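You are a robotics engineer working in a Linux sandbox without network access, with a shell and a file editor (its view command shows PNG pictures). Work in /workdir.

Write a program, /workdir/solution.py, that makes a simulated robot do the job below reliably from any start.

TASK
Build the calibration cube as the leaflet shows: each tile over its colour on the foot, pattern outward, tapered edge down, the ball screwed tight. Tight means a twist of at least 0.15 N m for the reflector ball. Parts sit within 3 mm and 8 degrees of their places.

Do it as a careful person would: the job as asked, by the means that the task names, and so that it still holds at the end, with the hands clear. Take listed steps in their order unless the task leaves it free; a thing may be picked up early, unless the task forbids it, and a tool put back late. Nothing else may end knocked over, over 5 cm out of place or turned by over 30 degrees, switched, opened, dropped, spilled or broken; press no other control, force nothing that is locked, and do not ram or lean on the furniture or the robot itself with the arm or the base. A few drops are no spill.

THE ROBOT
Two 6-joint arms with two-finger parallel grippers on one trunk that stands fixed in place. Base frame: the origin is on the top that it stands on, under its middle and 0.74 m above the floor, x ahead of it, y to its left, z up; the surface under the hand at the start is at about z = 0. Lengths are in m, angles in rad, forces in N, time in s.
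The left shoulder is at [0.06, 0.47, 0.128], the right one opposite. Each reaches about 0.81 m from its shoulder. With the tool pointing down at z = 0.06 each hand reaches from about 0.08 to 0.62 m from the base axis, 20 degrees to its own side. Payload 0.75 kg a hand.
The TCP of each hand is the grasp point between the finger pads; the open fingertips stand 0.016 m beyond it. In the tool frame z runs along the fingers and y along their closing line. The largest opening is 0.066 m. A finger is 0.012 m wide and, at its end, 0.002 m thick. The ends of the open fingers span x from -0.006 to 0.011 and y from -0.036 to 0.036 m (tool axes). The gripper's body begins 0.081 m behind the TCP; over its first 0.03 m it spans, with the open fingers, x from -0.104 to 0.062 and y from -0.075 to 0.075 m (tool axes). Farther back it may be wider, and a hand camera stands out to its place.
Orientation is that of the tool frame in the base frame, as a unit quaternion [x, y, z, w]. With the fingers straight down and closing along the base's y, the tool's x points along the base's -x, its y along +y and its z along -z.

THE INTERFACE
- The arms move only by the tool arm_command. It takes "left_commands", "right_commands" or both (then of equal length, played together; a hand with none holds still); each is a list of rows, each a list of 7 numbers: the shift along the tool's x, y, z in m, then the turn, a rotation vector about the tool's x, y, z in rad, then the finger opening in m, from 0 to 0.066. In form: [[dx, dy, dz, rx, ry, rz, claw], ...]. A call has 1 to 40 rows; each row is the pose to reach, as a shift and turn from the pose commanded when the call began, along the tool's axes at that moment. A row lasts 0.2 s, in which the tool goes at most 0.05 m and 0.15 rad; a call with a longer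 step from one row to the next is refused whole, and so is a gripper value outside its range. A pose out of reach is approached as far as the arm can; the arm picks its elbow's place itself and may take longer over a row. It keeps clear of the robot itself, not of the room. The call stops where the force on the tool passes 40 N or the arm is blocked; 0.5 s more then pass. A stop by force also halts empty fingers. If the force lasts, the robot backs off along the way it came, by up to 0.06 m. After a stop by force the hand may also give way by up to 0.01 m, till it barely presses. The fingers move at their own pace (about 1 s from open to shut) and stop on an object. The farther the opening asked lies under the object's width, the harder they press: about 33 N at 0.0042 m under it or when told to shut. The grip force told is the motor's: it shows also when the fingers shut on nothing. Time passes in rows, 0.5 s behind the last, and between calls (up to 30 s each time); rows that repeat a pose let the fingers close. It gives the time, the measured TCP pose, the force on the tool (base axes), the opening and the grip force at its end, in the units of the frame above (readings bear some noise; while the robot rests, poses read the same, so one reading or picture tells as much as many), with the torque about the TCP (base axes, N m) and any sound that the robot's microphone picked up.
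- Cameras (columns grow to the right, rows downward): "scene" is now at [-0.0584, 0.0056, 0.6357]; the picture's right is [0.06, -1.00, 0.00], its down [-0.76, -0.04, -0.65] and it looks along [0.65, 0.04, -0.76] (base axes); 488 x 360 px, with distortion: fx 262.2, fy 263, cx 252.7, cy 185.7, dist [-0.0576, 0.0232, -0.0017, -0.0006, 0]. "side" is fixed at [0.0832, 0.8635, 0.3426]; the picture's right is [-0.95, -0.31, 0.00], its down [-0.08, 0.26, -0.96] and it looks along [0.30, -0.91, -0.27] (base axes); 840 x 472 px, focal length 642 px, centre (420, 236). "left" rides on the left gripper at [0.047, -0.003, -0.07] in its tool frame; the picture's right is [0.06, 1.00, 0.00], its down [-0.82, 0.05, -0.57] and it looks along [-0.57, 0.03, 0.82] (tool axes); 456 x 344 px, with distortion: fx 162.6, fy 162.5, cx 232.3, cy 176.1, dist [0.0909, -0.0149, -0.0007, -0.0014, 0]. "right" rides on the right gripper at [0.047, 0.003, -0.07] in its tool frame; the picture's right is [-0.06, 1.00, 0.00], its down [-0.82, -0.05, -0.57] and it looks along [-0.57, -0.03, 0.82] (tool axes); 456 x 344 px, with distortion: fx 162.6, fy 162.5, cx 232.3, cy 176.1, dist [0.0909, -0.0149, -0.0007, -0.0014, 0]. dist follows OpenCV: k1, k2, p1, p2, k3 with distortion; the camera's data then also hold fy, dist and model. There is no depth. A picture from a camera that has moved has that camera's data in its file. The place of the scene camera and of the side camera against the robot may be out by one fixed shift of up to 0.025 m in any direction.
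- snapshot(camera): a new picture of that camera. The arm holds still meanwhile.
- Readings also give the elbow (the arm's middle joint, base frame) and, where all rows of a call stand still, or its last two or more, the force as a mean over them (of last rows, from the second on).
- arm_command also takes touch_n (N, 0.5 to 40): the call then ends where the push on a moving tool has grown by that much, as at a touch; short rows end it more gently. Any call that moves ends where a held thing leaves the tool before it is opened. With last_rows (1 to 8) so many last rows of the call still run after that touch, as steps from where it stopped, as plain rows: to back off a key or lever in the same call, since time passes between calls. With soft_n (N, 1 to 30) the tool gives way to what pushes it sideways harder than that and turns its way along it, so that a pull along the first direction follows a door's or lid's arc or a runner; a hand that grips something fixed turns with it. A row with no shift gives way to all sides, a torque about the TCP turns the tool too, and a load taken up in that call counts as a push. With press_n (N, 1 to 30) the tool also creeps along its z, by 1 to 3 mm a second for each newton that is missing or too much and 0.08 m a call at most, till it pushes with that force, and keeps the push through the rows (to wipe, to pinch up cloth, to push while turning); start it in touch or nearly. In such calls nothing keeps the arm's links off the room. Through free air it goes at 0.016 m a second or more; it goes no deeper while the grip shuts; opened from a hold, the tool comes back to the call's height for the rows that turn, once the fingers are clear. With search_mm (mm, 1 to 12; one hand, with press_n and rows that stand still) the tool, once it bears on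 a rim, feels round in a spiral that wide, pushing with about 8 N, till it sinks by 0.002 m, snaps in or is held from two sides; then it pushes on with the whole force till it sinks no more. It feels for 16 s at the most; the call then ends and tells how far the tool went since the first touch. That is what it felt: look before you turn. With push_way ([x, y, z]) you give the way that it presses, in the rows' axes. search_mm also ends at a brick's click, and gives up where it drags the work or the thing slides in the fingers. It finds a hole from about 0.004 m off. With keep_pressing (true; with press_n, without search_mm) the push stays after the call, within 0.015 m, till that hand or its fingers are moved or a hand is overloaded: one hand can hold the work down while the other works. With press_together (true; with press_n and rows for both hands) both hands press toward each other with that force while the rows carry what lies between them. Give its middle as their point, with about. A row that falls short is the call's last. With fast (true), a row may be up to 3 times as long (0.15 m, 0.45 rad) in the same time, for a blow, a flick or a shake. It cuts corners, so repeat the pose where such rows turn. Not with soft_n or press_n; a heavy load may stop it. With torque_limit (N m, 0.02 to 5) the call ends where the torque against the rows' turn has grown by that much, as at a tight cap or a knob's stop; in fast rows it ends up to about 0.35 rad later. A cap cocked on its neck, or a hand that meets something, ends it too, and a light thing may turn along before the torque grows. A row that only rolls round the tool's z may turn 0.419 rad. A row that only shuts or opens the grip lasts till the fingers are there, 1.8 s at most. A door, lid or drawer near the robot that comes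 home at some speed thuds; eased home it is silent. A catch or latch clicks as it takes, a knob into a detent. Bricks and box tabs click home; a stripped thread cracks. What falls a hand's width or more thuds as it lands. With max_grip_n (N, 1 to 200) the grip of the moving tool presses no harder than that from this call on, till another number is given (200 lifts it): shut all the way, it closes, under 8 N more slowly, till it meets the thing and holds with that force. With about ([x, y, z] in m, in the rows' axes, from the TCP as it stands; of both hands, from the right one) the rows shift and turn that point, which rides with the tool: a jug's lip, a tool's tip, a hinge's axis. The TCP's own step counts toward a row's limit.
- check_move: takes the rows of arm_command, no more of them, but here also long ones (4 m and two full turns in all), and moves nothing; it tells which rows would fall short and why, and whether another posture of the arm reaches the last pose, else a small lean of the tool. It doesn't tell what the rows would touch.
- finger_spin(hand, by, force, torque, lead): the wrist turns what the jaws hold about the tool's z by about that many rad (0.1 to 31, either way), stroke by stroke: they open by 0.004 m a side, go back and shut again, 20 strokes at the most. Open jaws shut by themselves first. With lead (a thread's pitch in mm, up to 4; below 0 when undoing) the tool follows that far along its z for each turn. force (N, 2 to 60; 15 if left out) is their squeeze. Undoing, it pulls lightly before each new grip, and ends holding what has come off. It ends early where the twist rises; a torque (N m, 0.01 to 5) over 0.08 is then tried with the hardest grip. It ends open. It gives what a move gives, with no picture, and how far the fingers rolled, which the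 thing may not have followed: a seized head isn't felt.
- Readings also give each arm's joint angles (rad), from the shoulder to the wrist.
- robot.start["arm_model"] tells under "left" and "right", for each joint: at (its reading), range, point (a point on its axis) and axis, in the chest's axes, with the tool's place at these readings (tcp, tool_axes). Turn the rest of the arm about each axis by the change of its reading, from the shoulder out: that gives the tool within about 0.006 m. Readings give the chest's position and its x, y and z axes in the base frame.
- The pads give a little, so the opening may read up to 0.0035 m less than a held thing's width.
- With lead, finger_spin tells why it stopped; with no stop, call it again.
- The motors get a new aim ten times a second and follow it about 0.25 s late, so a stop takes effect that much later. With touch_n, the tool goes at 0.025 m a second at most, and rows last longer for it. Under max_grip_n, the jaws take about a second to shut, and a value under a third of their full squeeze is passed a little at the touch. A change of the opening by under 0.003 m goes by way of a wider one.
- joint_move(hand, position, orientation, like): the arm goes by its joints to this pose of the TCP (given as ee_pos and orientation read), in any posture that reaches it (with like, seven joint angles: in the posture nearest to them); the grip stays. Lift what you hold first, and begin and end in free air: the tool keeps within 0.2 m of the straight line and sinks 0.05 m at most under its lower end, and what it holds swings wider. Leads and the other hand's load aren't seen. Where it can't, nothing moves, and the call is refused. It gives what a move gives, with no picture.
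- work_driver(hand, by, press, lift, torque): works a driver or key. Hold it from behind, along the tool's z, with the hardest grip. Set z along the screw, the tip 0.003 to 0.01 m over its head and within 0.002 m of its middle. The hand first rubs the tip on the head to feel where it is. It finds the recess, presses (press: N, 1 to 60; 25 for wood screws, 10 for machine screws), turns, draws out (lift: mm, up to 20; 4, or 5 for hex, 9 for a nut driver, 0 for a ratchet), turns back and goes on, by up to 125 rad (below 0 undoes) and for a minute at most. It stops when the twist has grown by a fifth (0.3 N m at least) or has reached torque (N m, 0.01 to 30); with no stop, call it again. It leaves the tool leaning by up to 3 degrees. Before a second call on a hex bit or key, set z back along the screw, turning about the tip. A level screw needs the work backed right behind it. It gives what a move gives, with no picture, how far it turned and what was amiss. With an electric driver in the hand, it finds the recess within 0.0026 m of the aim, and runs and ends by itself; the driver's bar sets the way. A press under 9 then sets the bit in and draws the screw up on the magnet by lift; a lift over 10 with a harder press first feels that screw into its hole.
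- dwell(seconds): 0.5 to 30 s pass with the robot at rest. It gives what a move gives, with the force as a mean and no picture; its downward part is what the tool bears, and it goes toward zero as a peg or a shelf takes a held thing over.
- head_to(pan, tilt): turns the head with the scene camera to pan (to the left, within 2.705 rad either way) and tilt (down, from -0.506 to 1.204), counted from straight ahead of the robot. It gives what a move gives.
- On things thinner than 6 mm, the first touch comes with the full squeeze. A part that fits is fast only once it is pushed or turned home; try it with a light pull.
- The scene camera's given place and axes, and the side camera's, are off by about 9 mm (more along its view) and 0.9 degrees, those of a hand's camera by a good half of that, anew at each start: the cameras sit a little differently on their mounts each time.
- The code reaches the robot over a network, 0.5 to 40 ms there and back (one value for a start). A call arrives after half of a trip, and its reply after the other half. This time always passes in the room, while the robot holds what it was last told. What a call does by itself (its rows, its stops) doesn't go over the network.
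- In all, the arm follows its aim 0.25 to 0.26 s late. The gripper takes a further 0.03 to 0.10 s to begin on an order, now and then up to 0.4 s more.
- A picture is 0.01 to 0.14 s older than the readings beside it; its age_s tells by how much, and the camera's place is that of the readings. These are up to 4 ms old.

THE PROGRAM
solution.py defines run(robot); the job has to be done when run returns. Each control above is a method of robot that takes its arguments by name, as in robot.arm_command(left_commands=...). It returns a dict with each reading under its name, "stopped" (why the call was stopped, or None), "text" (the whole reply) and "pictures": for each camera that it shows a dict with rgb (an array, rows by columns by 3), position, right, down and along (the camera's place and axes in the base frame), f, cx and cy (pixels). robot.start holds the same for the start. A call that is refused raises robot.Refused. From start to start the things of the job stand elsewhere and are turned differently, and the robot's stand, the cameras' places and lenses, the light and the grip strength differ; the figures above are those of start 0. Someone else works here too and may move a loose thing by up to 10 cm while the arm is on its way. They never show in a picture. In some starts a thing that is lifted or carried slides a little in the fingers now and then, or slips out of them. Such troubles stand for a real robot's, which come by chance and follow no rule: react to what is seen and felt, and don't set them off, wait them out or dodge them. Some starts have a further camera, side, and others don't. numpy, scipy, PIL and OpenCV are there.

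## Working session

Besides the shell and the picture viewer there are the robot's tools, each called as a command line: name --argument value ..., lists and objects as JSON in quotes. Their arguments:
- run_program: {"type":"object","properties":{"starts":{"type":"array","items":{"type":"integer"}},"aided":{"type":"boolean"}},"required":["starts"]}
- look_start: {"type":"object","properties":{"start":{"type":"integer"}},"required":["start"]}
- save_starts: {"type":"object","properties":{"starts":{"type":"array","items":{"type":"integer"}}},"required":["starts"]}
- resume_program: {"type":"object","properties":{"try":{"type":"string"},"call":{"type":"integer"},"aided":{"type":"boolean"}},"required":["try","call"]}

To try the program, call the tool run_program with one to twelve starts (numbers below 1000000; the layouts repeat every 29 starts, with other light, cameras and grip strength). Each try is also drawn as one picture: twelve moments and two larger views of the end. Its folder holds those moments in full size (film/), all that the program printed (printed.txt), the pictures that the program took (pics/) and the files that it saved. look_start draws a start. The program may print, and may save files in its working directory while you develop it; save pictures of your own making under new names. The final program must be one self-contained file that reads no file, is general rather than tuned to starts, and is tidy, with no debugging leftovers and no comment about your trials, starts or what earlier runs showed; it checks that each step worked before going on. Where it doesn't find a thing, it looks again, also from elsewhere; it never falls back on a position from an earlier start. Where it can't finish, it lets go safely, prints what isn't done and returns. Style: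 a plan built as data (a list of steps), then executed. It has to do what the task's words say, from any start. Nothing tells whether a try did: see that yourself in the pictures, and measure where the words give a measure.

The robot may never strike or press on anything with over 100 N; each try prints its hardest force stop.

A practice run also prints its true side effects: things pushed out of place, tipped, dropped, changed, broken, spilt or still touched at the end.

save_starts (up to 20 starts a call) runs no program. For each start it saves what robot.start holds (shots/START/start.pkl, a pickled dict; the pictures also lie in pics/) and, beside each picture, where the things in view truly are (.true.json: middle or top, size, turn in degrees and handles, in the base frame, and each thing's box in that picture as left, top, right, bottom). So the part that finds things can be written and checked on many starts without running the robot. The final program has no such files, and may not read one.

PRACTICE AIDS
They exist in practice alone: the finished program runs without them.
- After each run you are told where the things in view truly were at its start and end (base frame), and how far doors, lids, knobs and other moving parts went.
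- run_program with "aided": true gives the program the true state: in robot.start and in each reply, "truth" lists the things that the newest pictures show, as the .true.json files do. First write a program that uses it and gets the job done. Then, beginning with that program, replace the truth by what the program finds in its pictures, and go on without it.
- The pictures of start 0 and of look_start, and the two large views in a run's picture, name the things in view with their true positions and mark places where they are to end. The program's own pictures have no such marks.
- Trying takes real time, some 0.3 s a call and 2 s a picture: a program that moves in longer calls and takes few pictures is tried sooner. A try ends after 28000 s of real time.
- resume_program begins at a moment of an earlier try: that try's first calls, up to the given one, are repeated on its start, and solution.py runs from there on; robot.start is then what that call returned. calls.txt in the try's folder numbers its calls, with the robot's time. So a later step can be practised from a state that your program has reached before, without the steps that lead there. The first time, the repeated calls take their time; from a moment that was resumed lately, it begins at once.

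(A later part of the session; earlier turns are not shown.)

```bash
cd /workdir; ls; wc -l src/*.py; cat src/70_job.py
```

```text
__pycache__
dev
pics
runs
shots
solution.py
src
src_old
src_v024
src_v025
src_v031
src_v034
start0
view
   91 src/10_geometry.py
  201 src/20_edges.py
  100 src/25_search.py
  115 src/30_models.py
  269 src/40_arm.py
   93 src/50_parts.py
  295 src/60_world.py
  540 src/70_job.py
   34 src/80_plan.py
 1738 total


# ---------------------------------------------------------------- choosing moves

APPROACH = 0.07                         # the hand comes to a part from this far back along its fingers
PASSING = 30                            # the cost of passing a part from hand to hand
NOTHING = (np.inf, None, None)


def cheapest(options):
    """Of some (cost, ..., ...) the one that costs least."""
    return min(options, key=lambda option: option[0], default=NOTHING)


class Planner(World):
    """Chooses arms, grasps and ways. A cost of infinity stands for what cannot be done."""

    def __init__(self, robot):
        super().__init__(robot)
        self.tried = []                 # tool poses at which a grasp was tried

    def cost(self, arm, tool, away, opening, near=(), but=()):
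        """What speaks against coming straight to a tool pose. The hand may come close to the scene `near` only."""
        first = arm.posture(away)
        last = None if first is None else arm.posture(tool, first)
        if last is None:
            return np.inf
        points = np.vstack([carry(nudged(tool, share * gap(tool, away)), hand_skin(opening)) for share in (0, 0.3, 1)])
        others = self.around(*but) + ([] if any(model is FOOT for model, _ in near) else self.cube())
        room = clearances(points, others, 0.02)[:-1]
        if room.min() < 0.001 or clearances(points, near, 0.002).min() < -0.001:
            return np.inf
        return max(arm.strain(first), arm.strain(last)) + ((0.02 - room.min()) / 0.007) ** 2

    def lowest(self, part, grasp):
        """The height over its seat to which a part held like this is lowered."""
        tips = np.vstack([solid.corners for solid in finger_model(grasp.width)])
        return max(part.guard - carry(grasp.tool, tips)[:, 2].min(), -0.003)

    def best_seat(self, arm, part, grasp):
        """The cost of the best of the turns in which a part fits its seat, and that turn."""
        low, options = shift(z=max(self.lowest(part, grasp), 0)), []
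        for spin in part.turns():
            tool = self.seat(part) @ spin @ grasp.tool
            options.append((self.cost(arm, low @ tool, shift(z=part.over) @ tool, grasp.opening, self.cube(), [part]), spin))
        return cheapest(options)

    def best_taking(self, giver, part, held):
        """The cost of the best grasp by which the other hand can take a part over and fit it, and that grasp."""
        hand = [(finger_model(held.width) + finger_model(held.opening), held.tool), (PALM, held.tool)]
        best = np.inf, None
        for rise in (0, 0.004, 0.007) if part.is_tile else (0,):
            for grasp in part.grasps(rise):
                if grasp.cost + rise / 0.002 >= best[0]:
                    break
                if part.is_tile and (grasp.tool @ giver.mount)[0, 3] * np.sign(held.tool[0, 3]) > -0.03:
                    continue            # the second hand has to see the face that the first one cannot
                points = carry(grasp.tool, np.vstack([hand_skin(grasp.width), hand_skin(grasp.opening)]))
                if (clearances(points, hand)[:2] > (0.002, 0.028)).all():
                    cost = grasp.cost + rise / 0.002 + self.best_seat(self.other(giver), part, grasp)[0]
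                    best = cheapest([best, (cost, grasp)])
        return best

    def best_meeting(self, giver, part, grasp):
        """The pose in which a held part is best offered to the other hand, or None."""
        taker = self.other(giver)
        left, right = (giver.grasp, grasp) if giver.side == "left" else (grasp, giver.grasp)
        across, up = right.tool[:3, 2] - left.tool[:3, 2], 0.02 * grasp.tool[:3, 0] - right.tool[:3, 2] - left.tool[:3, 2]
        axes = Rotation.align_vectors([across, up], np.eye(3)[1:], [1e3, 1])[0].as_matrix()
        level, best = inv(pose(carry(part.pinch.tool, (0, 0, 0)), axes)), (np.inf, None)
        for z, roll, yaw, x, y in product((0.2, 0.27), (0, 30, 60, 90), (0, 20, -20), (0.22, 0.3, 0.38), (0.16, -0.16, 0.08, -0.08, 0)):
            T = shift(x, y, z) @ turn(z=yaw * DEG) @ turn(y=-roll * DEG) @ level
            cost = 30 * (z - 0.2) + roll / 30 + 30 * max(0.16 - norm(self.foot[:2, 3] - (x, y)), 0)
            for arm, each in ((giver, giver.grasp), (taker, grasp)):
                if cost < best[0]:
                    cost += self.cost(arm, T @ each.tool, T @ each.tool @ shift(z=-APPROACH), each.opening, but=[part])
            best = cheapest([best, (cost, T)])
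        return best[1]

    def best_pick(self, part, grasps, setting):
        """The cost, arm and grasp of the best way to pick a part up, given the cost setting(arm, part, grasp) of what follows."""
        T = shift(z=max(-carry(part.pose, part.skin)[:, 2].min(), 0)) @ part.pose      # it cannot lie in the table
        best, near = NOTHING, [(part.with_holder(T), T)]
        for grasp, arm in product(grasps, self.arms):
            tool = T @ grasp.tool
            cost = grasp.cost + 4 * sum(is_near(tool, other, 15, 6) for other in self.tried)
            if cost < best[0] and tilt_of(tool @ DOWN) < 75 * DEG:
                cost += self.cost(arm, tool, tool @ shift(z=-APPROACH), grasp.opening, near, self.row(part))
                if cost < best[0]:
                    best = cheapest([best, (cost + setting(arm, part, grasp)[0], arm, grasp)])
        return best

    def choose(self, part):
        """The arm and the grasp for a loose part: one to fit it with if that can be had, else one to pass it on."""
        fallen_tile = part.is_tile and not part.standing         # from behind, its two ends look alike
        cost, arm, grasp = self.best_pick(part, [] if fallen_tile else part.grasps(), self.best_seat)
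        if cost > PASSING:
            passing, *way = self.best_pick(part, part.lifts(), self.best_taking)
            cost, arm, grasp = cheapest([(cost, arm, grasp), (passing + PASSING, *way)])
        if cost == np.inf:
            part.pose = None
            raise Trouble(f"no hand can take the {part.name} from where it lies")
        return arm, grasp

    def best_view(self, over, yaws, slant, heights, used, arms):
        """The cost, arm and tool pose of the best view down on a place: toward its x axis and unlike the views used."""
        options = []
        for arm, yaw, lean, height in product(arms, yaws, (0, 15, 30), heights):
            tool = upright(over) @ turn(z=(yaw + 180) * DEG) @ turn(y=-lean * DEG) @ shift(z=height + lean * MM) @ DOWN
            joints = arm.posture(tool)
            if joints is not None:
                sameness = sum(np.exp(-norm(gap(tool, other)[3:]) / 0.5) for other in used)
                options.append((self.cost(arm, tool, tool, WIDE) + abs(lean - slant) / 15 + 6 * sameness + 30 * height
                                + norm(joints - arm.aim) / 5 + 2 * arm.is_parked, arm, tool))
        return cheapest(options)

    def best_rest(self, arm):
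        """A tool pose that lays the held part on a free place of the table, or None."""
        part, scene, options = arm.held, self.cube() + self.around(arm.held), []
        for rest, spin, yaw, x, y in product(part.rests, part.turns()[:4], range(0, 360, 45), (0.15, 0.25, 0.35), (0.08, 0.18, 0.28)):
            T = shift(x, y * np.sign(arm.shoulder[1]), 0.003) @ turn(z=yaw * DEG) @ rest @ spin
            tool = T @ arm.grasp.tool
            if tilt_of(tool @ DOWN) < 65 * DEG:
                crowding = 0.08 - clearances(carry(T, part.skin), scene, 0.08)[:-1].min()
                options.append((self.cost(arm, tool, shift(z=0.06) @ tool, arm.grasp.opening, but=[part])
                                + (crowding / 0.01) ** 2 + 10 * abs(tilt_of(rest) - QUARTER * part.is_tile), tool))
        cost, tool = cheapest(options)[:2]
        return tool if cost < np.inf else None

    def best_way(self, arm, goal):
        """The shortest of a few ways to a posture that keeps clear of everything."""
        scene = [*self.cube(), *self.around(arm.held), *self.other(arm).bulk(), (LOW, STILL)]

        def room(joints):
            return clearances(arm.shape(joints), scene)

        def clear(way):
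            return all((room(joints) > needed).all() for start, end in zip(way, way[1:])
                       for joints in np.linspace(start, end, int(np.abs(end - start).max() / 0.06) + 2)[1:])

        needed = np.minimum(room(arm.aim), room(goal)) - 0.005
        outs = arm.ways_out(arm.aim)[int(room(arm.joints).min() < 0.02):]
        ways = [[arm.aim, *out, *back[::-1], goal] for out, back in product(outs, arm.ways_out(goal))]
        ways.sort(key=lambda way: np.linalg.norm(np.diff(way, axis=0)[:, :5], axis=1).sum())
        way = next(filter(clear, ways), None)
        if way is None:
            raise NoWay(f"the {arm.side} arm has no free way")
        return way[1:]


# ---------------------------------------------------------------- the job

NUDGES = np.array([(0, 0), (0.6, 0), (-0.3, 0.5), (-0.3, -0.5)]) * MM
NUT_GRASP = shift(z=0.0065) @ DOWN @ shift(-0.001, 0, -0.014)      # the nut almost on the wrist's axis
NUT_OPENING = 0.036
STROKE = 3.0
TIGHT = 0.21                            # N m: the task's 0.15 and a margin for the wrist's friction
AMPLE = 0.27                            # N m: with a further margin for the noise of a single reading
SCREWED_DOWN = 0.135                    # the ball's nut is lower than this when it bears on the lid


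class Job(Planner):
    """The steps of the plan, and the moves that they are made of."""

    # ------------------------------------------------------------ getting about

    def park(self, arm):
        if not arm.is_parked:
            arm.follow(self.best_way(arm, arm.parked))

    def travel(self, arm, tool):
        """Takes a hand to a pose; the other one, if it is empty, gets out of the way first."""
        if not self.other(arm).held:
            self.park(self.other(arm))
        goal = arm.posture(tool)
        if goal is None:
            raise NoWay(f"the {arm.side} arm cannot reach {tool[:3, 3].round(3)}")
        arm.follow(self.best_way(arm, goal))

    def view(self, over, yaws, slant, used, heights=(0.22,), arms=None):
        """Brings a hand's camera over a place; gives that arm, or None."""
        cost, arm, tool = self.best_view(over, yaws, slant, heights, used, arms or self.arms)
        if cost < np.inf:
            used.append(tool)
            arm.opening = WIDE
            with suppress(NoWay):
                self.travel(arm, tool)
                return arm
        return None

    def view_foot(self, facing, yaws, slant, used, arms=None):
        arm = self.view(shift(*self.foot[:3, 3]) @ turn(z=yaw_of(facing)), yaws, slant, used, arms=arms)
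        if arm is None:
            raise Trouble("no hand can be brought over the foot")
        return arm

    def stand_clear(self):
        for arm in self.arms:
            self.park(arm)

    # ------------------------------------------------------------ finding things

    def get_ready(self):
        for arm in self.arms:
            arm.follow([*arm.ways_out(arm.aim)[-1], arm.parked])
        for pan in (0, 0.4, -0.4):
            picture = self.overview(pan)
            self.foot = self.find_foot(picture)
            if self.foot is not None:
                break
        else:
            raise Trouble("the foot is not found")
        self.find_fixtures(picture)
        for arm in sorted(self.arms, key=lambda arm: norm(arm.shoulder - self.foot[:3, 3])):
            if not arm.calibrated:
                self.calibrate(arm)
                self.park(arm)
        picture = self.overview(pan)
        seen_at = self.find_foot(picture)
        if seen_at is not None:
            self.align_scene_camera(picture, seen_at)
        self.find_fixtures(picture)
        self.survey(picture, self.parts.values())
        for part in self.parts.values():
            part.slot = part.pose if part.standing else None

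    def calibrate(self, arm):
        """Looks at the foot from three sides to learn how far the arm's readings are out."""
        first = not self.other(arm).calibrated
        arm.doubt[6:8, 6:8] += np.eye(2) * 0.03 ** 2 * first
        used, pictures = [], []
        for _ in range(3):
            self.view_foot(self.foot, range(0, 360, 30), 0, used, [arm])
            pictures.append(arm.look())
            arm.find_mount(pictures)
            self.sight(arm, picture=pictures[-1])
        if first:
            self.foot = shift(*-arm.bias[6:8]) @ self.foot
            arm.bias[6:8] = 0
        arm.calibrated = True

    def leads(self, part):
        """Poses in which a part seems to lie: as the scene camera sees the table, and then as the hands do from all round."""
        for pan in (0, 0.6, -0.6):
            self.stand_clear()
            picture = self.overview(pan)
            foot = self.find_foot(picture)
            if foot is not None and not is_near(self.foot, foot, 20, 10):
                self.foot = foot
            if not pan:
                self.survey(picture, [other for other in self.parts.values() if other is not part and other.pose is not None])
            yield from self.candidates(part, picture, self.scene_camera(picture), part.rests)[:4]
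        for arm, swing in product(self.arms, (0.5, 1.0, 1.5)):
            self.travel(arm, arm.tool_at(arm.parked + np.r_[np.sign(arm.shoulder[1]) * (swing + 0.18), 0, 0, 0, 0, -arm.parked[5]]))
            yield from self.candidates(part, arm.look(), arm.camera, part.rests, (carry(arm.camera, (0, 0, 0.4))[:2], 0.25))[:2]

    def seek(self, part):
        """Follows up each lead to a part with a close look, until it is found."""
        examined = []
        for T in self.leads(part):
            place, used = carry(T, part.middle), []
            if any(norm(place - other) < 0.025 for other in examined):
                continue
            examined.append(place)
            outward = place - self.foot[:3, 3]
            facing, yaws = np.arctan2(outward[1], outward[0]), range(-60, 61, 30) if norm(outward) < 0.12 else range(0, 360, 30)
            if part.stands(T):
                facing, yaws = yaw_of(T), (0, 30, 150, 180, 210, 330)       # not edge on
            for _ in range(2 if len(examined) == 1 else 1):
                arm = self.view(shift(*place) @ turn(z=facing), yaws, 15, used, (0.1, 0.15, 0.21))
                if arm and self.identify(arm, part, place):
                    return
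        part.near_seat = True
        raise Trouble(f"the {part.name} is not found")

    # ------------------------------------------------------------ picking up and putting down

    def approach(self, arm, part, grasp):
        """Brings a hand before a part and looks at it; tells whether it lies as the grasp was planned for."""
        planned, arm.opening = part.pose, grasp.opening
        self.travel(arm, planned @ grasp.tool @ shift(z=-APPROACH))
        if not self.spot(arm, part):
            self.tried.append(planned @ grasp.tool)
            part.pose = None
            return False
        part.pose = min((part.pose @ spin for spin in part.turns()), key=lambda T: norm(gap(planned, T)[3:]))
        moved = gap(planned, part.pose)
        return norm(moved[:3]) < (0.03 if self.carrier(part) else 0.015) and norm(moved[3:]) < 15 * DEG

    def settle(self, arm, tool):
        for _ in range(4):
            arm.glide(tool, back=-tool[:3, 2])
            miss = norm(gap(tool, arm.tool)[:3] / (1, 1, 1.5))
            if miss < 1.5 * MM:
                return
        if miss > 3 * MM:
            raise Trouble(f"the {arm.side} hand does not get to its place")

    def take(self, arm, part, grasp):
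        """Closes in on a part, measuring it on the way, and shuts the fingers on it."""
        self.tried.append(part.pose @ grasp.tool)
        arm.grasp = grasp
        for back, doubt in ((0.04, spread(2, 0.7)), (0.012, spread(1.5, 0.5))):
            tool = part.pose @ grasp.tool
            arm.glide(tool @ shift(z=-back), back=-tool[:3, 2])
            if not self.locate(arm, part, arm.look(), [part.pose], doubt, least=0.45):
                part.pose = None
                raise Trouble(f"the {part.name} is no longer before the fingers")
        tool = part.pose @ grasp.tool
        self.settle(arm, tool)
        if grasp.passing:
            arm.glide(tool @ shift(z=0.002), free=False)
        off = as_step(inv(tool) @ arm.tool)
        arm.grip(0, max_grip_n=200)
        part.pose = None
        if abs(arm.width - grasp.width) > 0.003:
            arm.grip(grasp.opening)
            raise Trouble(f"the fingers did not shut on the {part.name} as they should")
        arm.held, arm.grasp = part, replace(grasp, tool=grasp.tool @ step(off * [1, 0, 1, 0, 1, 0]))

    def fetch(self, part):
        """Goes to a part, wherever it is by then, and picks it up; gives the arm that holds it."""
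        for _ in range(6):
            if part.pose is None:
                self.seek(part)
            arm, grasp = self.choose(part)
            if self.approach(arm, part, grasp):
                self.take(arm, part, grasp)
                arm.glide(shift(z=0.025) @ arm.tool, free=False)
                arm.go(shift(z=0.035) @ arm.tool, pace=0.012)
                return arm
        raise Trouble(f"the {part.name} is not where it seems to be")

    def hand_over(self, giver):
        """Passes a part to the other hand, which takes it as it is to be fitted; gives that arm."""
        part, taker = giver.held, self.other(giver)
        for _ in range(3):
            grasp = self.best_taking(giver, part, giver.grasp)[1]
            meeting = grasp and self.best_meeting(giver, part, grasp)
            if meeting is None:
                break
            self.travel(giver, meeting @ giver.grasp.tool)
            if not self.check_hold(giver):
                break
            part.pose = giver.tool @ giver.hold
            if self.approach(taker, part, grasp):
                self.take(taker, part, grasp)
                self.let_go(giver)
                return taker
            part.pose = None
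        self.set_down(giver)
        raise Trouble(f"the {part.name} cannot be passed to the other hand")

    def let_go(self, arm):
        arm.held = None
        arm.grip(arm.grasp.opening)
        arm.glide(arm.tool @ shift(z=-0.03), free=False)
        arm.follow(arm.ways_out(arm.aim)[1], pace=0.012)

    def set_down(self, arm):
        tool = self.best_rest(arm)
        if tool is None:
            raise Trouble(f"there is no free place for the {arm.held.name}")
        self.travel(arm, shift(z=0.06) @ tool)
        arm.held.near_seat = False
        arm.go(tool, pace=0.005)
        self.let_go(arm)

    # ------------------------------------------------------------ fitting

    def bring(self, arm, spin, height, nudge=(0, 0), free=True):
        """Brings the held part to a height over its seat; gives where it is then seen, from that seat."""
        part = arm.held
        arm.glide(shift(*nudge, height) @ self.seat(part) @ spin @ arm.grasp.tool, free)
        self.sight(arm)
        miss = gap(self.seat(part) @ spin, arm.tool @ arm.hold)
        if norm(miss[:2]) > 0.015:
            raise Trouble(f"the {part.name} is not over its seat")
        return miss

    def thread(self, arm, spin, rim, floor):
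        """Lines the held part up just over a rim and lowers it past that, down to about `floor`.

        Where it comes to rest on the way, it is slid toward its seat's middle under a light push.
        """
        for offset in NUDGES:
            for _ in range(3):
                miss = self.bring(arm, spin, rim + 0.005, offset)
                if norm(miss[:2] - offset) < 0.8 * MM:
                    break
            height, nudge, stalls = min(miss[2], rim + 0.003), offset, 0
            while stalls < 5:
                miss = self.bring(arm, spin, max(height - 0.007, floor()), nudge, free=False)
                if miss[2] < floor() + 0.0045 and (miss[2] < rim - 0.002 or norm(miss[:2]) < 1.3 * MM):
                    return
                if miss[2] > height - 0.0015 or abs(miss[2] - rim) < 0.0012:
                    nudge, stalls = nudge + offset - miss[:2], stalls + 1
                height = min(miss[2], height)
        raise Trouble(f"the {arm.held.name} does not go in")

    def insert(self, arm, part):
        for _ in range(3):
            cost, spin = self.best_seat(arm, part, arm.grasp)
            if cost == np.inf:
                raise Trouble(f"the {part.name} cannot be brought to its seat as it is held")
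            planned = self.foot
            self.travel(arm, shift(z=part.over) @ self.seat(part) @ spin @ arm.grasp.tool)
            part.near_seat = True
            self.sight(arm)
            if norm(gap(planned, self.foot)[:3]) < 0.01:
                break
        for height in np.arange(part.over - 0.01, part.rims[0] + 0.012, -0.04):
            self.bring(arm, spin, height)
        for rim, lower in zip(part.rims, part.rims[1:]):
            self.thread(arm, spin, rim, lambda: lower + 0.005)
        self.thread(arm, spin, part.rims[-1], lambda: self.lowest(part, arm.grasp))

    def is_seated(self, part):
        """Looks whether a part sits as it should; a tile is looked at from the outside."""
        used = []
        for _ in range(2):
            arm = self.view_foot(self.seat(part), range(-60, 61, 30) if part.is_tile else range(0, 360, 30), 30, used)
            picture = arm.look()
            off = self.sight(arm, part, picture)
            if part.is_tile:
                part.built = self.standing_out(arm, part, picture) == 0
            else:
                part.built = off is not None and norm(off[:3]) < 2.5 * MM and norm(off[3:]) < 6 * DEG
            if part.built:
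                return True
        part.near_seat = False
        if not part.is_tile:                # it may be caught on the rod
            guesses = [self.seat(part) @ shift(z=height) @ tip @ turn(z=yaw)
                       for tip, height, yaw in product(TIPS, part.rims, np.arange(0, part.period - DEG, 22.5 * DEG))]
            self.confirm(arm, part, picture, guesses, spread((3, 3, 6), (2 * part.sway, 2 * part.sway, 8)))
        return False

    def mount(self, name):
        """Fits a part, beginning from whatever state it is in."""
        part = self.parts[name]
        arm = self.carrier(part)
        if arm is None and part.near_seat and self.is_seated(part):
            return
        arm = arm or self.fetch(part)
        if arm.grasp.failures > 1 or not self.check_hold(arm):
            self.set_down(arm)
            raise Trouble(f"the {name} has to be taken anew")
        if arm.grasp.passing or self.best_seat(arm, part, arm.grasp)[0] == np.inf:
            arm = self.hand_over(arm)
        self.insert(arm, part)
        self.let_go(arm)
        if not self.is_seated(part):
            raise Trouble(f"the {name} is not seen in its seat")

    # ------------------------------------------------------------ screwing

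    def screwing_pose(self, arm, ball):
        """The tool round the ball's nut, with the wrist wound back for a stroke."""
        for yaw in (0, np.pi):
            joints = arm.posture(self.seat(ball) @ turn(z=yaw) @ NUT_GRASP)
            if joints is not None:
                return self.seat(ball) @ turn(z=yaw + arm.sense * joints[5] + STROKE / 2) @ NUT_GRASP
        raise Trouble(f"the {arm.side} hand does not reach the ball from above")

    def follow_ball(self, arm, ball):
        off = self.sight(arm, ball)
        if off is None or norm(off[:2]) > 2.5 * MM:
            raise Trouble("the ball is not seen on the rod")
        ball.seat = ball.seat @ shift(z=off[2])

    def tighten(self):
        ball, options = self.parts["ball"], []
        for arm in self.arms:
            with suppress(Trouble):
                sweep = [self.screwing_pose(arm, ball) @ turn(z=angle) for angle in np.linspace(0, STROKE, 5)]
                options.append((max(self.cost(arm, T, shift(z=0.035) @ T, NUT_OPENING, self.cube()) for T in sweep), arm, sweep[0]))
        cost, arm, tool = cheapest(options)
        if cost == np.inf:
            raise Trouble("no hand reaches the ball from above")
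        arm.opening, arm.grasp = NUT_OPENING, replace(ball.pinch, tool=NUT_GRASP, opening=NUT_OPENING)
        self.travel(arm, arm.drawn_back(tool, 0.015, 0.055))
        self.follow_ball(arm, ball)
        arm.glide(shift(z=0.035) @ self.screwing_pose(arm, ball))
        for _ in range(25):
            self.follow_ball(arm, ball)
            self.settle(arm, self.screwing_pose(arm, ball))
            arm.grip(0, max_grip_n=200)
            if abs(arm.width - arm.grasp.width) > 0.003:
                raise Trouble("the fingers did not shut on the ball's nut")
            arm.go(shift(z=-0.005) @ arm.tool_at(arm.aim))
            start = arm.aim[5]
            stopped = arm.roll(STROKE, torque_limit=0.2)
            if stopped and ball.seat[2, 3] > SCREWED_DOWN:
                arm.roll(-1)                # it binds too early: ease it back
            elif stopped and self.wind_up(arm):
                self.let_go(arm)
                self.follow_ball(arm, ball)
                return
            arm.grip(NUT_OPENING)
            arm.roll(arm.sense * (start - arm.aim[5]))
        raise Trouble("the ball does not get tight")

    def wind_up(self, arm):
        """Bears down, so that the foot stays put, and turns on bit by bit till the twist is enough."""
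        arm.go(shift(z=-0.01) @ arm.tool)
        twists = []
        for _ in range(30):
            arm.roll(0.04, rest=3)
            twists.append(arm.reply[arm.side + "_torque"][2])
            if twists[-1] > AMPLE:
                return True
        return np.mean(sorted(twists)[-4:]) > TIGHT

    # ------------------------------------------------------------ after trouble

    def recover(self):
        """Lets things come to rest, and brings the hands out of whatever they were at."""
        reply = self.robot.dwell(seconds=1)
        for arm in sorted(self.arms, key=lambda arm: arm.held is not None):
            arm.note(reply)
            if arm.held:
                arm.held.pose = None
                arm.grasp.failures += 1
            if arm.has_lost:
                arm.held.near_seat = norm(gap(self.seat(arm.held), arm.tool @ arm.hold)[:2]) < 0.08
                arm.held = None
            if not arm.is_parked:
                with suppress(Trouble):
                    if not arm.held and arm.opening == 0:
                        arm.grip(arm.grasp.opening)
                    arm.go(shift(z=0.05) @ arm.tool if arm.held else arm.tool @ shift(z=-0.05), pace=0.005)

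    def give_up(self):
        for arm in self.arms:
            with suppress(Trouble):
                if arm.held:
                    self.set_down(arm)
            with suppress(Trouble):
                if self.foot is not None:
                    self.park(arm)
```

```bash
cd /workdir; cat src/80_plan.py; cat src/60_world.py
```

```text
# ---------------------------------------------------------------- the plan

PLAN = [
    ("find the parts", Job.get_ready),
    ("put the frame on the foot", Job.mount, "frame"),
    ("slide the green tile in", Job.mount, "green tile"),
    ("slide the red tile in", Job.mount, "red tile"),
    ("slide the yellow tile in", Job.mount, "yellow tile"),
    ("slide the blue tile in", Job.mount, "blue tile"),
    ("put the lid on", Job.mount, "lid"),
    ("set the ball on the rod", Job.mount, "ball"),
    ("screw the ball tight", Job.tighten),
    ("take the hands away", Job.stand_clear),
]
ATTEMPTS = 6


def run(robot):
    job = Job(robot)
    for done, (title, action, *arguments) in enumerate(PLAN):
        for _ in range(ATTEMPTS):
            try:
                action(job, *arguments)
                break
            except (Trouble, robot.Refused) as trouble:
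                print(f"Could not {title}: {trouble}.")
                job.recover()
        else:
            job.give_up()
            print("Not done:", "; ".join(entry[0] for entry in PLAN[done:]))
            return
    print("The cube is built.")


# ---------------------------------------------------------------- what stands where

REACH = np.array([0.2, 0.0]), 0.52      # the middle of the square that the arms reach, and its half width
LOW = [box((-900, 900), (-900, 900), (0, 50))]      # loose things may stand anywhere in this layer
HEAD_TILT = 1.05
TIPS = [STILL, *(turn(0.4 * np.cos(way), 0.4 * np.sin(way)) for way in np.arange(6) * np.pi / 3)]     # of a propped part


class World:
    """Keeps track of the things on the table. Heights and directions are the table's."""

    def __init__(self, robot):
        self.robot = robot
        self.arms = [Arm(robot, "left"), Arm(robot, "right")]
        self.parts = make_parts()
        self.table = None               # its lowest and highest x and y
        self.foot = None
        self.play = STILL               # how the frame is shifted and turned within the play of its seat
        self.eye = np.zeros(6)          # how far the scene camera's given pose is out
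        self.fixtures = [(TRUNK, STILL), *((ARM_BASE, shift(*arm.shoulder[:2])) for arm in self.arms)]

    def seat(self, part, foot=None, play=None):
        foot, play = self.foot if foot is None else foot, self.play if play is None else play
        if part.in_frame or part.model is FRAME:
            frame = self.parts["frame"].seat
            foot = foot @ frame @ play @ inv(frame)
        return foot @ part.seat

    def cube(self, foot=None, play=None):
        """The foot with what is built on it, as a scene."""
        foot = self.foot if foot is None else foot
        return [(FOOT, foot), *((part.model, self.seat(part, foot, play)) for part in self.parts.values() if part.built)]

    def loose(self, *but):
        """The loose parts and the tiles' holder, as a scene."""
        parts = self.parts.values()
        return ([(part.model, part.pose) for part in parts if part.pose is not None and part not in but]
                + [(HOLDER, part.slot) for part in parts if part.slot is not None and not (part in but and part.standing)])

    def around(self, *but):
        """All that stands round the cube, as a scene."""
        return self.fixtures + self.loose(*but)

    def row(self, part):
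        """A part, and those that stand in the holder with it."""
        return [other for other in self.parts.values() if other is part or (part.standing and other.standing)]

    def carrier(self, part):
        return next((arm for arm in self.arms if arm.held is part), None)

    def other(self, arm):
        return self.arms[arm is self.arms[0]]

    def follow_holder(self, tile):
        """Sets the holder's slots, and the other tiles in them, by a tile that was just measured."""
        was = inv(tile.pose if tile.slot is None else tile.slot)
        tile.slot = inv(was)
        for other in self.parts.values():
            if other.slot is not None:
                other.slot = upright(tile.pose) @ shift(0, PITCH * round((was @ other.slot)[1, 3] / PITCH), tile.rests[0][2, 3])
                if other.standing and other is not tile:
                    other.pose = other.slot

    # ------------------------------------------------------------ with the scene camera

    def overview(self, pan=0.0):
        self.robot.head_to(pan=pan, tilt=HEAD_TILT)
        return Picture(self.robot.snapshot(camera="scene")["pictures"]["scene"])

    def scene_camera(self, picture, eye=None):
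        eye = self.eye if eye is None else eye
        return shift(*eye[:3]) @ picture.stated @ turn(*eye[3:])

    def find_foot(self, picture):
        """Where the foot stands, roughly, or None."""
        camera = self.scene_camera(picture)
        for _, T in search(picture, camera, FOOT, [STILL], 2 * np.pi, *REACH)[:3]:
            result = fit(lambda x: [(picture, self.cube(inv(camera) @ nudged(T, x)), 1)], spread((10, 10, 15), (1, 1, 5)), (7, 4, 3))
            if result.good(points=20):
                return upright(T)
        return None

    def find_fixtures(self, picture):
        """Finds the leaflet and the table's edges. The hands keep this side of the far edge, as of a wall."""
        camera = self.scene_camera(picture)
        places = np.stack(np.meshgrid(np.arange(-0.05, 0.9, 0.01), np.arange(-0.6, 0.6, 0.01), 0.0), -1)[:, :, 0]
        colours = picture.paints(picture.project(carry(inv(camera), places)))
        wooden = (has_wood_hue(colours) & (colours[..., 0] > 120)).astype(np.uint8)
        top = places[cv2.morphologyEx(wooden, cv2.MORPH_OPEN, np.ones((7, 7))) > 0]
        self.table = top.min(0)[:2], top.max(0)[:2]
        self.fixtures = [*self.fixtures[:3], (WALL, shift(self.table[1][0]))]
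        found = search(picture, camera, LEAFLET, [turn(z=yaw * DEG) for yaw in range(-30, 31, 15)], 2 * DEG, (0.42, 0), 0.2,
                       lambda T: T[0, 3] < self.table[1][0] - 0.1)
        if found and found[0][0] > 0.6:
            T = found[0][1]
            result = fit(lambda x: [(picture, [(LEAFLET, inv(camera) @ nudged(T, x))], 1)], spread((30, 30, 1), (0.3, 0.3, 8)))
            self.fixtures.append((LEAFLET, nudged(T, result.x) if result.good() else T))

    def align_scene_camera(self, picture, seen_at):
        """Corrects the scene camera, to which the foot seemed to stand elsewhere than the hands found it."""
        start = self.eye + np.r_[self.foot[:3, 3] - seen_at[:3, 3], 0, 0, 0]
        result = fit(lambda x: [(picture, self.cube(inv(self.scene_camera(picture, x)) @ self.foot), 1)], spread(15, 0.9), (7, 4, 3), start)
        if result.good(points=20):
            self.eye = result.x

    def candidates(self, part, picture, camera, rests, area=REACH, least=0.4):
        """Poses in which a picture seems to show a loose part, the likeliest first."""
        view = inv(camera)
        others = [(model, view @ T) for model, T in self.cube()[1:] + self.around(part) if model is not HOLDER]
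        discount(picture, FOOT, view @ self.foot)

        def allowed(T):
            place = carry(T, part.middle)
            seen = carry(view, [place])
            return ((place[:2] > self.table[0]).all() and (place[:2] < self.table[1] - 0.02).all()
                    and cast(others, seen / seen[0, 2])[0][0] > seen[0, 2] + 0.01 and clearances(seen, others)[:-1].min() > 0.012)

        found = []
        for rest in rests:
            hits = search(picture, camera, part.with_holder(rest), [rest], part.period if tilt_of(rest) < 0.5 else 2 * np.pi, *area, allowed)
            found += [(likeness - 0.05 * rank, T) for rank, (likeness, T) in enumerate(hits) if likeness > least]
        return [T for _, T in sorted(found, key=lambda hit: -hit[0])]

    def survey(self, picture, parts):
        """Finds anew those of some loose parts that the scene camera does not see where they are thought to be."""
        camera = self.scene_camera(picture)
        for part in parts:
            hits = [] if part.pose is None else match(picture, camera, part.with_holder(part.pose), [part.pose], 0.012)
            if not hits or hits[0][0] < (0.4 if part.is_tile else 0.75):
                part.pose = None
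        for part in parts:
            if part.pose is None:
                part.pose = next(iter(self.candidates(part, picture, camera, part.rests[:1], least=0.55)), None)

    # ------------------------------------------------------------ with a hand's camera

    def beside(self, arm, part):
        """The other hand's fingers in a part's axes, if they hold it."""
        giver = self.carrier(part)
        if giver in (None, arm):
            return []
        return [Solid(carry(giver.grasp.tool, solid.corners), solid.paint, False) for solid in giver.fingers()[0]]

    def measure(self, arm, part, picture, guesses, doubt, reaches=(14, 7, 3)):
        """Fits a part from guesses at its pose, the likeliest first; of the best fit, gives the share of agreeing edges and the pose."""
        view, fingers = inv(arm.camera), self.beside(arm, part)
        others = [arm.fingers(), *((model, view @ place) for model, place in self.cube() + self.loose(part))]
        merit, share, best = 0, 0, None
        for T in guesses:
            result = fit(lambda x: [(picture, [(part.with_holder(T) + fingers, view @ nudged(T, x)), *others], 1)], doubt, reaches)
            if result.agreeing[0] >= 15 and result.merit() > merit + 0.04:
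                merit, share, best = result.merit(), result.share(), nudged(T, result.x)
            if merit > 0.6 and share > 0.88:
                break
        return share, best

    def locate(self, arm, part, picture, guesses, doubt, least=0.7, reaches=(14, 7, 3)):
        """Measures a loose part that lies about as guessed; tells whether it is there."""
        share, T = self.measure(arm, part, picture, guesses, doubt, reaches)
        if share >= least:
            part.pose = T
            if part.standing:
                self.follow_holder(part)
        return share >= least

    def way_round(self, arm, tile, picture, T):
        """The flip that a tile's pose needs to look as the picture shows it, and the flipped pose; None for another colour.

        A pose that was fitted wrong end up may have the tile's outline in place, or else its pattern.
        """
        at = inv(arm.camera) @ T
        others = [arm.fingers(), (self.beside(arm, tile) + HOLDER * tile.stands(T), at)]

        def merit(way):
            slide, flip = way
            result = fit(lambda x: [(picture, [(tile.model, at @ slide @ flip @ step(x)), *others], 1)], spread(1, 0.5), (7, 3))
            return 2 * result.agreeing[0] - result.expected[0] + 12 * (flip is STILL)

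        ways = [(STILL, STILL), (STILL, REVERSED), *product((STILL, shift(z=-0.007)), (UPENDED, UPENDED @ REVERSED))]
        edge_on = abs(inv(at)[0, 3]) < 0.2 * norm(at[:3, 3])
        slide, flip = max(ways[:1 if edge_on else 2 if tile.stands(T) else None], key=merit)
        errors = unlikeness(picture, [[(model, at @ slide @ flip), *others] for model in TILES.values()],
                            carry(at @ slide, tile.model[0].corners))
        return (flip, T @ slide @ flip) if list(TILES.values())[errors.argmin()] is tile.model else None

    def confirm(self, arm, part, picture, guesses, doubt, least=0.7):
        """Measures a part from rough guesses; a tile must also be of its colour, and may lie the other way round."""
        reaches = (14, 7, 3) if doubt[0] < 6 * MM else (30, 18, 10, 5, 3)
        if not part.is_tile or not guesses:
            return self.locate(arm, part, picture, guesses, doubt, least, reaches)
        share, T = self.measure(arm, part, picture, guesses, doubt, reaches)
        flipped, giver = self.way_round(arm, part, picture, T if share > 0.3 else guesses[0]), self.carrier(part)
        if flipped and giver:
            giver.hold = giver.hold @ flipped[0]
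        return bool(flipped) and self.locate(arm, part, picture, [flipped[1]], spread(3, (1, 1, 3)), least, (5, 3))

    def spot(self, arm, part):
        """Finds a part at or near the place where it is thought to be, and measures it."""
        picture, T = arm.look(), part.pose
        if self.carrier(part):
            ways = [arm.camera[:3, :2] @ way * 0.01 for way in product((0, -1, 1), repeat=2)]
            return self.confirm(arm, part, picture, [shift(*way) @ T for way in ways], spread(7, 3), least=0.5)
        sway = 1 if tilt_of(T) < 0.1 else part.sway
        rest, doubt = min(part.rests, key=lambda rest: norm(rest[2, :3] - T[2, :3])), spread((5, 5, 4), (sway, sway, 6))
        return self.confirm(arm, part, picture, [T], doubt) or self.confirm(
            arm, part, picture, self.candidates(part, picture, arm.camera, [rest], (carry(T, part.middle)[:2], 0.03))[:1], doubt)

    def identify(self, arm, part, place):
        """Finds how a part lies at a place: flat on the table or, failing that, propped on something."""
        picture = arm.look()
        flat = self.candidates(part, picture, arm.camera, part.rests, (place[:2], 0.04), least=0.25)[:4]
        propped = [shift(*carry(T, part.middle) + 0.008 * UP) @ tip @ shift(*-carry(T, part.middle)) @ T
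                   for tip, T in product(TIPS, flat)]
        found = (self.confirm(arm, part, picture, flat, spread((4, 4, 2), (0.7, 0.7, 6)), least=0.8)
                 or self.confirm(arm, part, picture, propped, spread(8, (3 * part.sway, 3 * part.sway, 9))))
        if found and part.model is LID:
            part.pose = self.lid_side(arm, picture, part.pose)
        return found

    def lid_side(self, arm, picture, T):
        """The lid's pose, turned over if need be. Its outline is alike either way up, but its boss has a dark flank."""
        boss_up = T if carry(inv(T), arm.camera[:3, 3])[2] > 0 else T @ OVERTURNED
        top, flank = (picture.sample(picture.project(carry(inv(arm.camera) @ boss_up, cylinder(radius, (z, z + 1)).corners))[None]).sum(2)
                      for radius, z in ((7, 18), (11, 11.5)))
        return boss_up if np.percentile(flank, 15) < 0.8 * np.median(top) else boss_up @ OVERTURNED

    def check_hold(self, arm):
        """Finds how a part sits in the fingers, even if it has slid or swung; tells whether it is seen there."""
        part, T = arm.held, arm.tool @ arm.hold
        guesses = [shift(z=-slide) @ arm.tool @ PAD @ turn(y=swing * part.sway * DEG) @ inv(PAD) @ arm.hold
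                   for swing in (0, 4, -4, 8, -8, 12, -12, 16, -16) for slide in (0, 0.006, 0.012)]
        share, seen = self.measure(arm, part, arm.look(), guesses, spread(2, part.sway))
        if share > 0.4 and (norm(gap(T, seen)[:3]) > 0.002 or norm(gap(T, seen)[3:]) > 3 * DEG):
            arm.hold = inv(arm.tool) @ seen
        return share > 0.4

    def standing_out(self, arm, tile, picture):
        """How far a tile stands out of the frame, or None if it is not in its grooves."""
        view, heights = inv(arm.camera), np.arange(5) * 0.008
        at, corners = view @ self.seat(tile), tile.model[0].corners
        rest = [arm.fingers(), *self.cube(view @ self.foot)]
        scenes = [*([(tile.model, at @ shift(z=height)), *rest] for height in heights), rest]
        return [*heights, None][unlikeness(picture, scenes, carry(at, np.r_[corners, corners + [0, 0, 0.012]])).argmin()]

    def sight(self, arm, placed=None, picture=None):
        """Measures the hand, and what it holds, against the foot.

        With a part that was just placed, gives how far that is from its seat (or None if it is not seen).
        """
        picture, held = picture or arm.look(), arm.held
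        frame = self.parts["frame"].built and placed is not self.parts["frame"]

        def views(x):
            at, play = inv(arm.tool @ step(x[:6]) @ arm.mount) @ foot, step(x[6:12])
            base, *built = self.cube(at, play)
            built = [thing for thing in built if not placed or thing[0] is not placed.model]
            loose = [(held.model, inv(arm.mount) @ PAD @ step(x[12:]) @ inv(PAD) @ arm.hold)] if held else []
            loose += [(placed.model, self.seat(placed, at, play) @ step(x[12:]))] if placed else []
            return [(picture, [base, *loose, *built, arm.fingers()], 1 + len(loose) + frame)]

        def guesses():
            if arm.calibrated:
                yield self.foot, spread(2, 0.7), 1, (20, 12, 7, 3)
                yield self.foot, spread(6, 2), 3, (40, 25, 14, 7, 3)
            for _, T in search(picture, arm.camera, FOOT, [STILL], 2 * np.pi, self.foot[:2, 3], 0.13)[:2]:
                yield T, spread(15, 4), 2, (40, 25, 14, 7, 3)

        for foot, doubt, slide, reaches in guesses():
            loose = slide * spread((3, 0.5, 4), np.array([0.5, 1, 0.33]) * held.sway) if held else slide * spread((1, 1, 4), (1, 1, 2))
            result = fit(views, np.r_[doubt, spread((0.4, 0.4, 1), (0.5, 0.5, 2.5)), loose], reaches,
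                         np.r_[np.zeros(6), as_step(self.play), np.zeros(6)])
            part_seen = not (held or placed) or result.good(1, 0.6, 12)
            frame_seen = frame and result.good(-1, 0.6, 15)
            foot_seen = result.good(0, 0.6) or (frame_seen and result.expected[0] < 45)
            if foot_seen and (slide > 1 or (part_seen and frame_seen == frame)):
                break
        else:
            raise Trouble("the foot is not to be seen")
        if frame and result.agreeing[-1] < 0.35 * result.expected[-1] - 3:
            raise Trouble("the frame is no longer seen in its seat")
        seen = views(result.x)[0][1][0][1]
        moved = gap(self.foot, arm.camera @ seen)
        if arm.calibrated and (norm(moved[:2]) > 0.006 or abs(moved[5]) > 2.5 * DEG):
            self.foot = upright(arm.camera @ seen)
        arm.learn(self.foot @ inv(seen) @ inv(arm.mount))
        if arm.calibrated:
            self.foot = upright(arm.camera @ seen)
        self.play = step(result.x[6:12])
        if held and not result.good(1, 0.4, 12):
            raise Trouble(f"the {held.name} is not seen in the fingers")
        if held:
            arm.hold = PAD @ step(result.x[12:]) @ inv(PAD) @ arm.hold
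        return result.x[12:] if placed and result.good(1, 0.5, 12) else None
```

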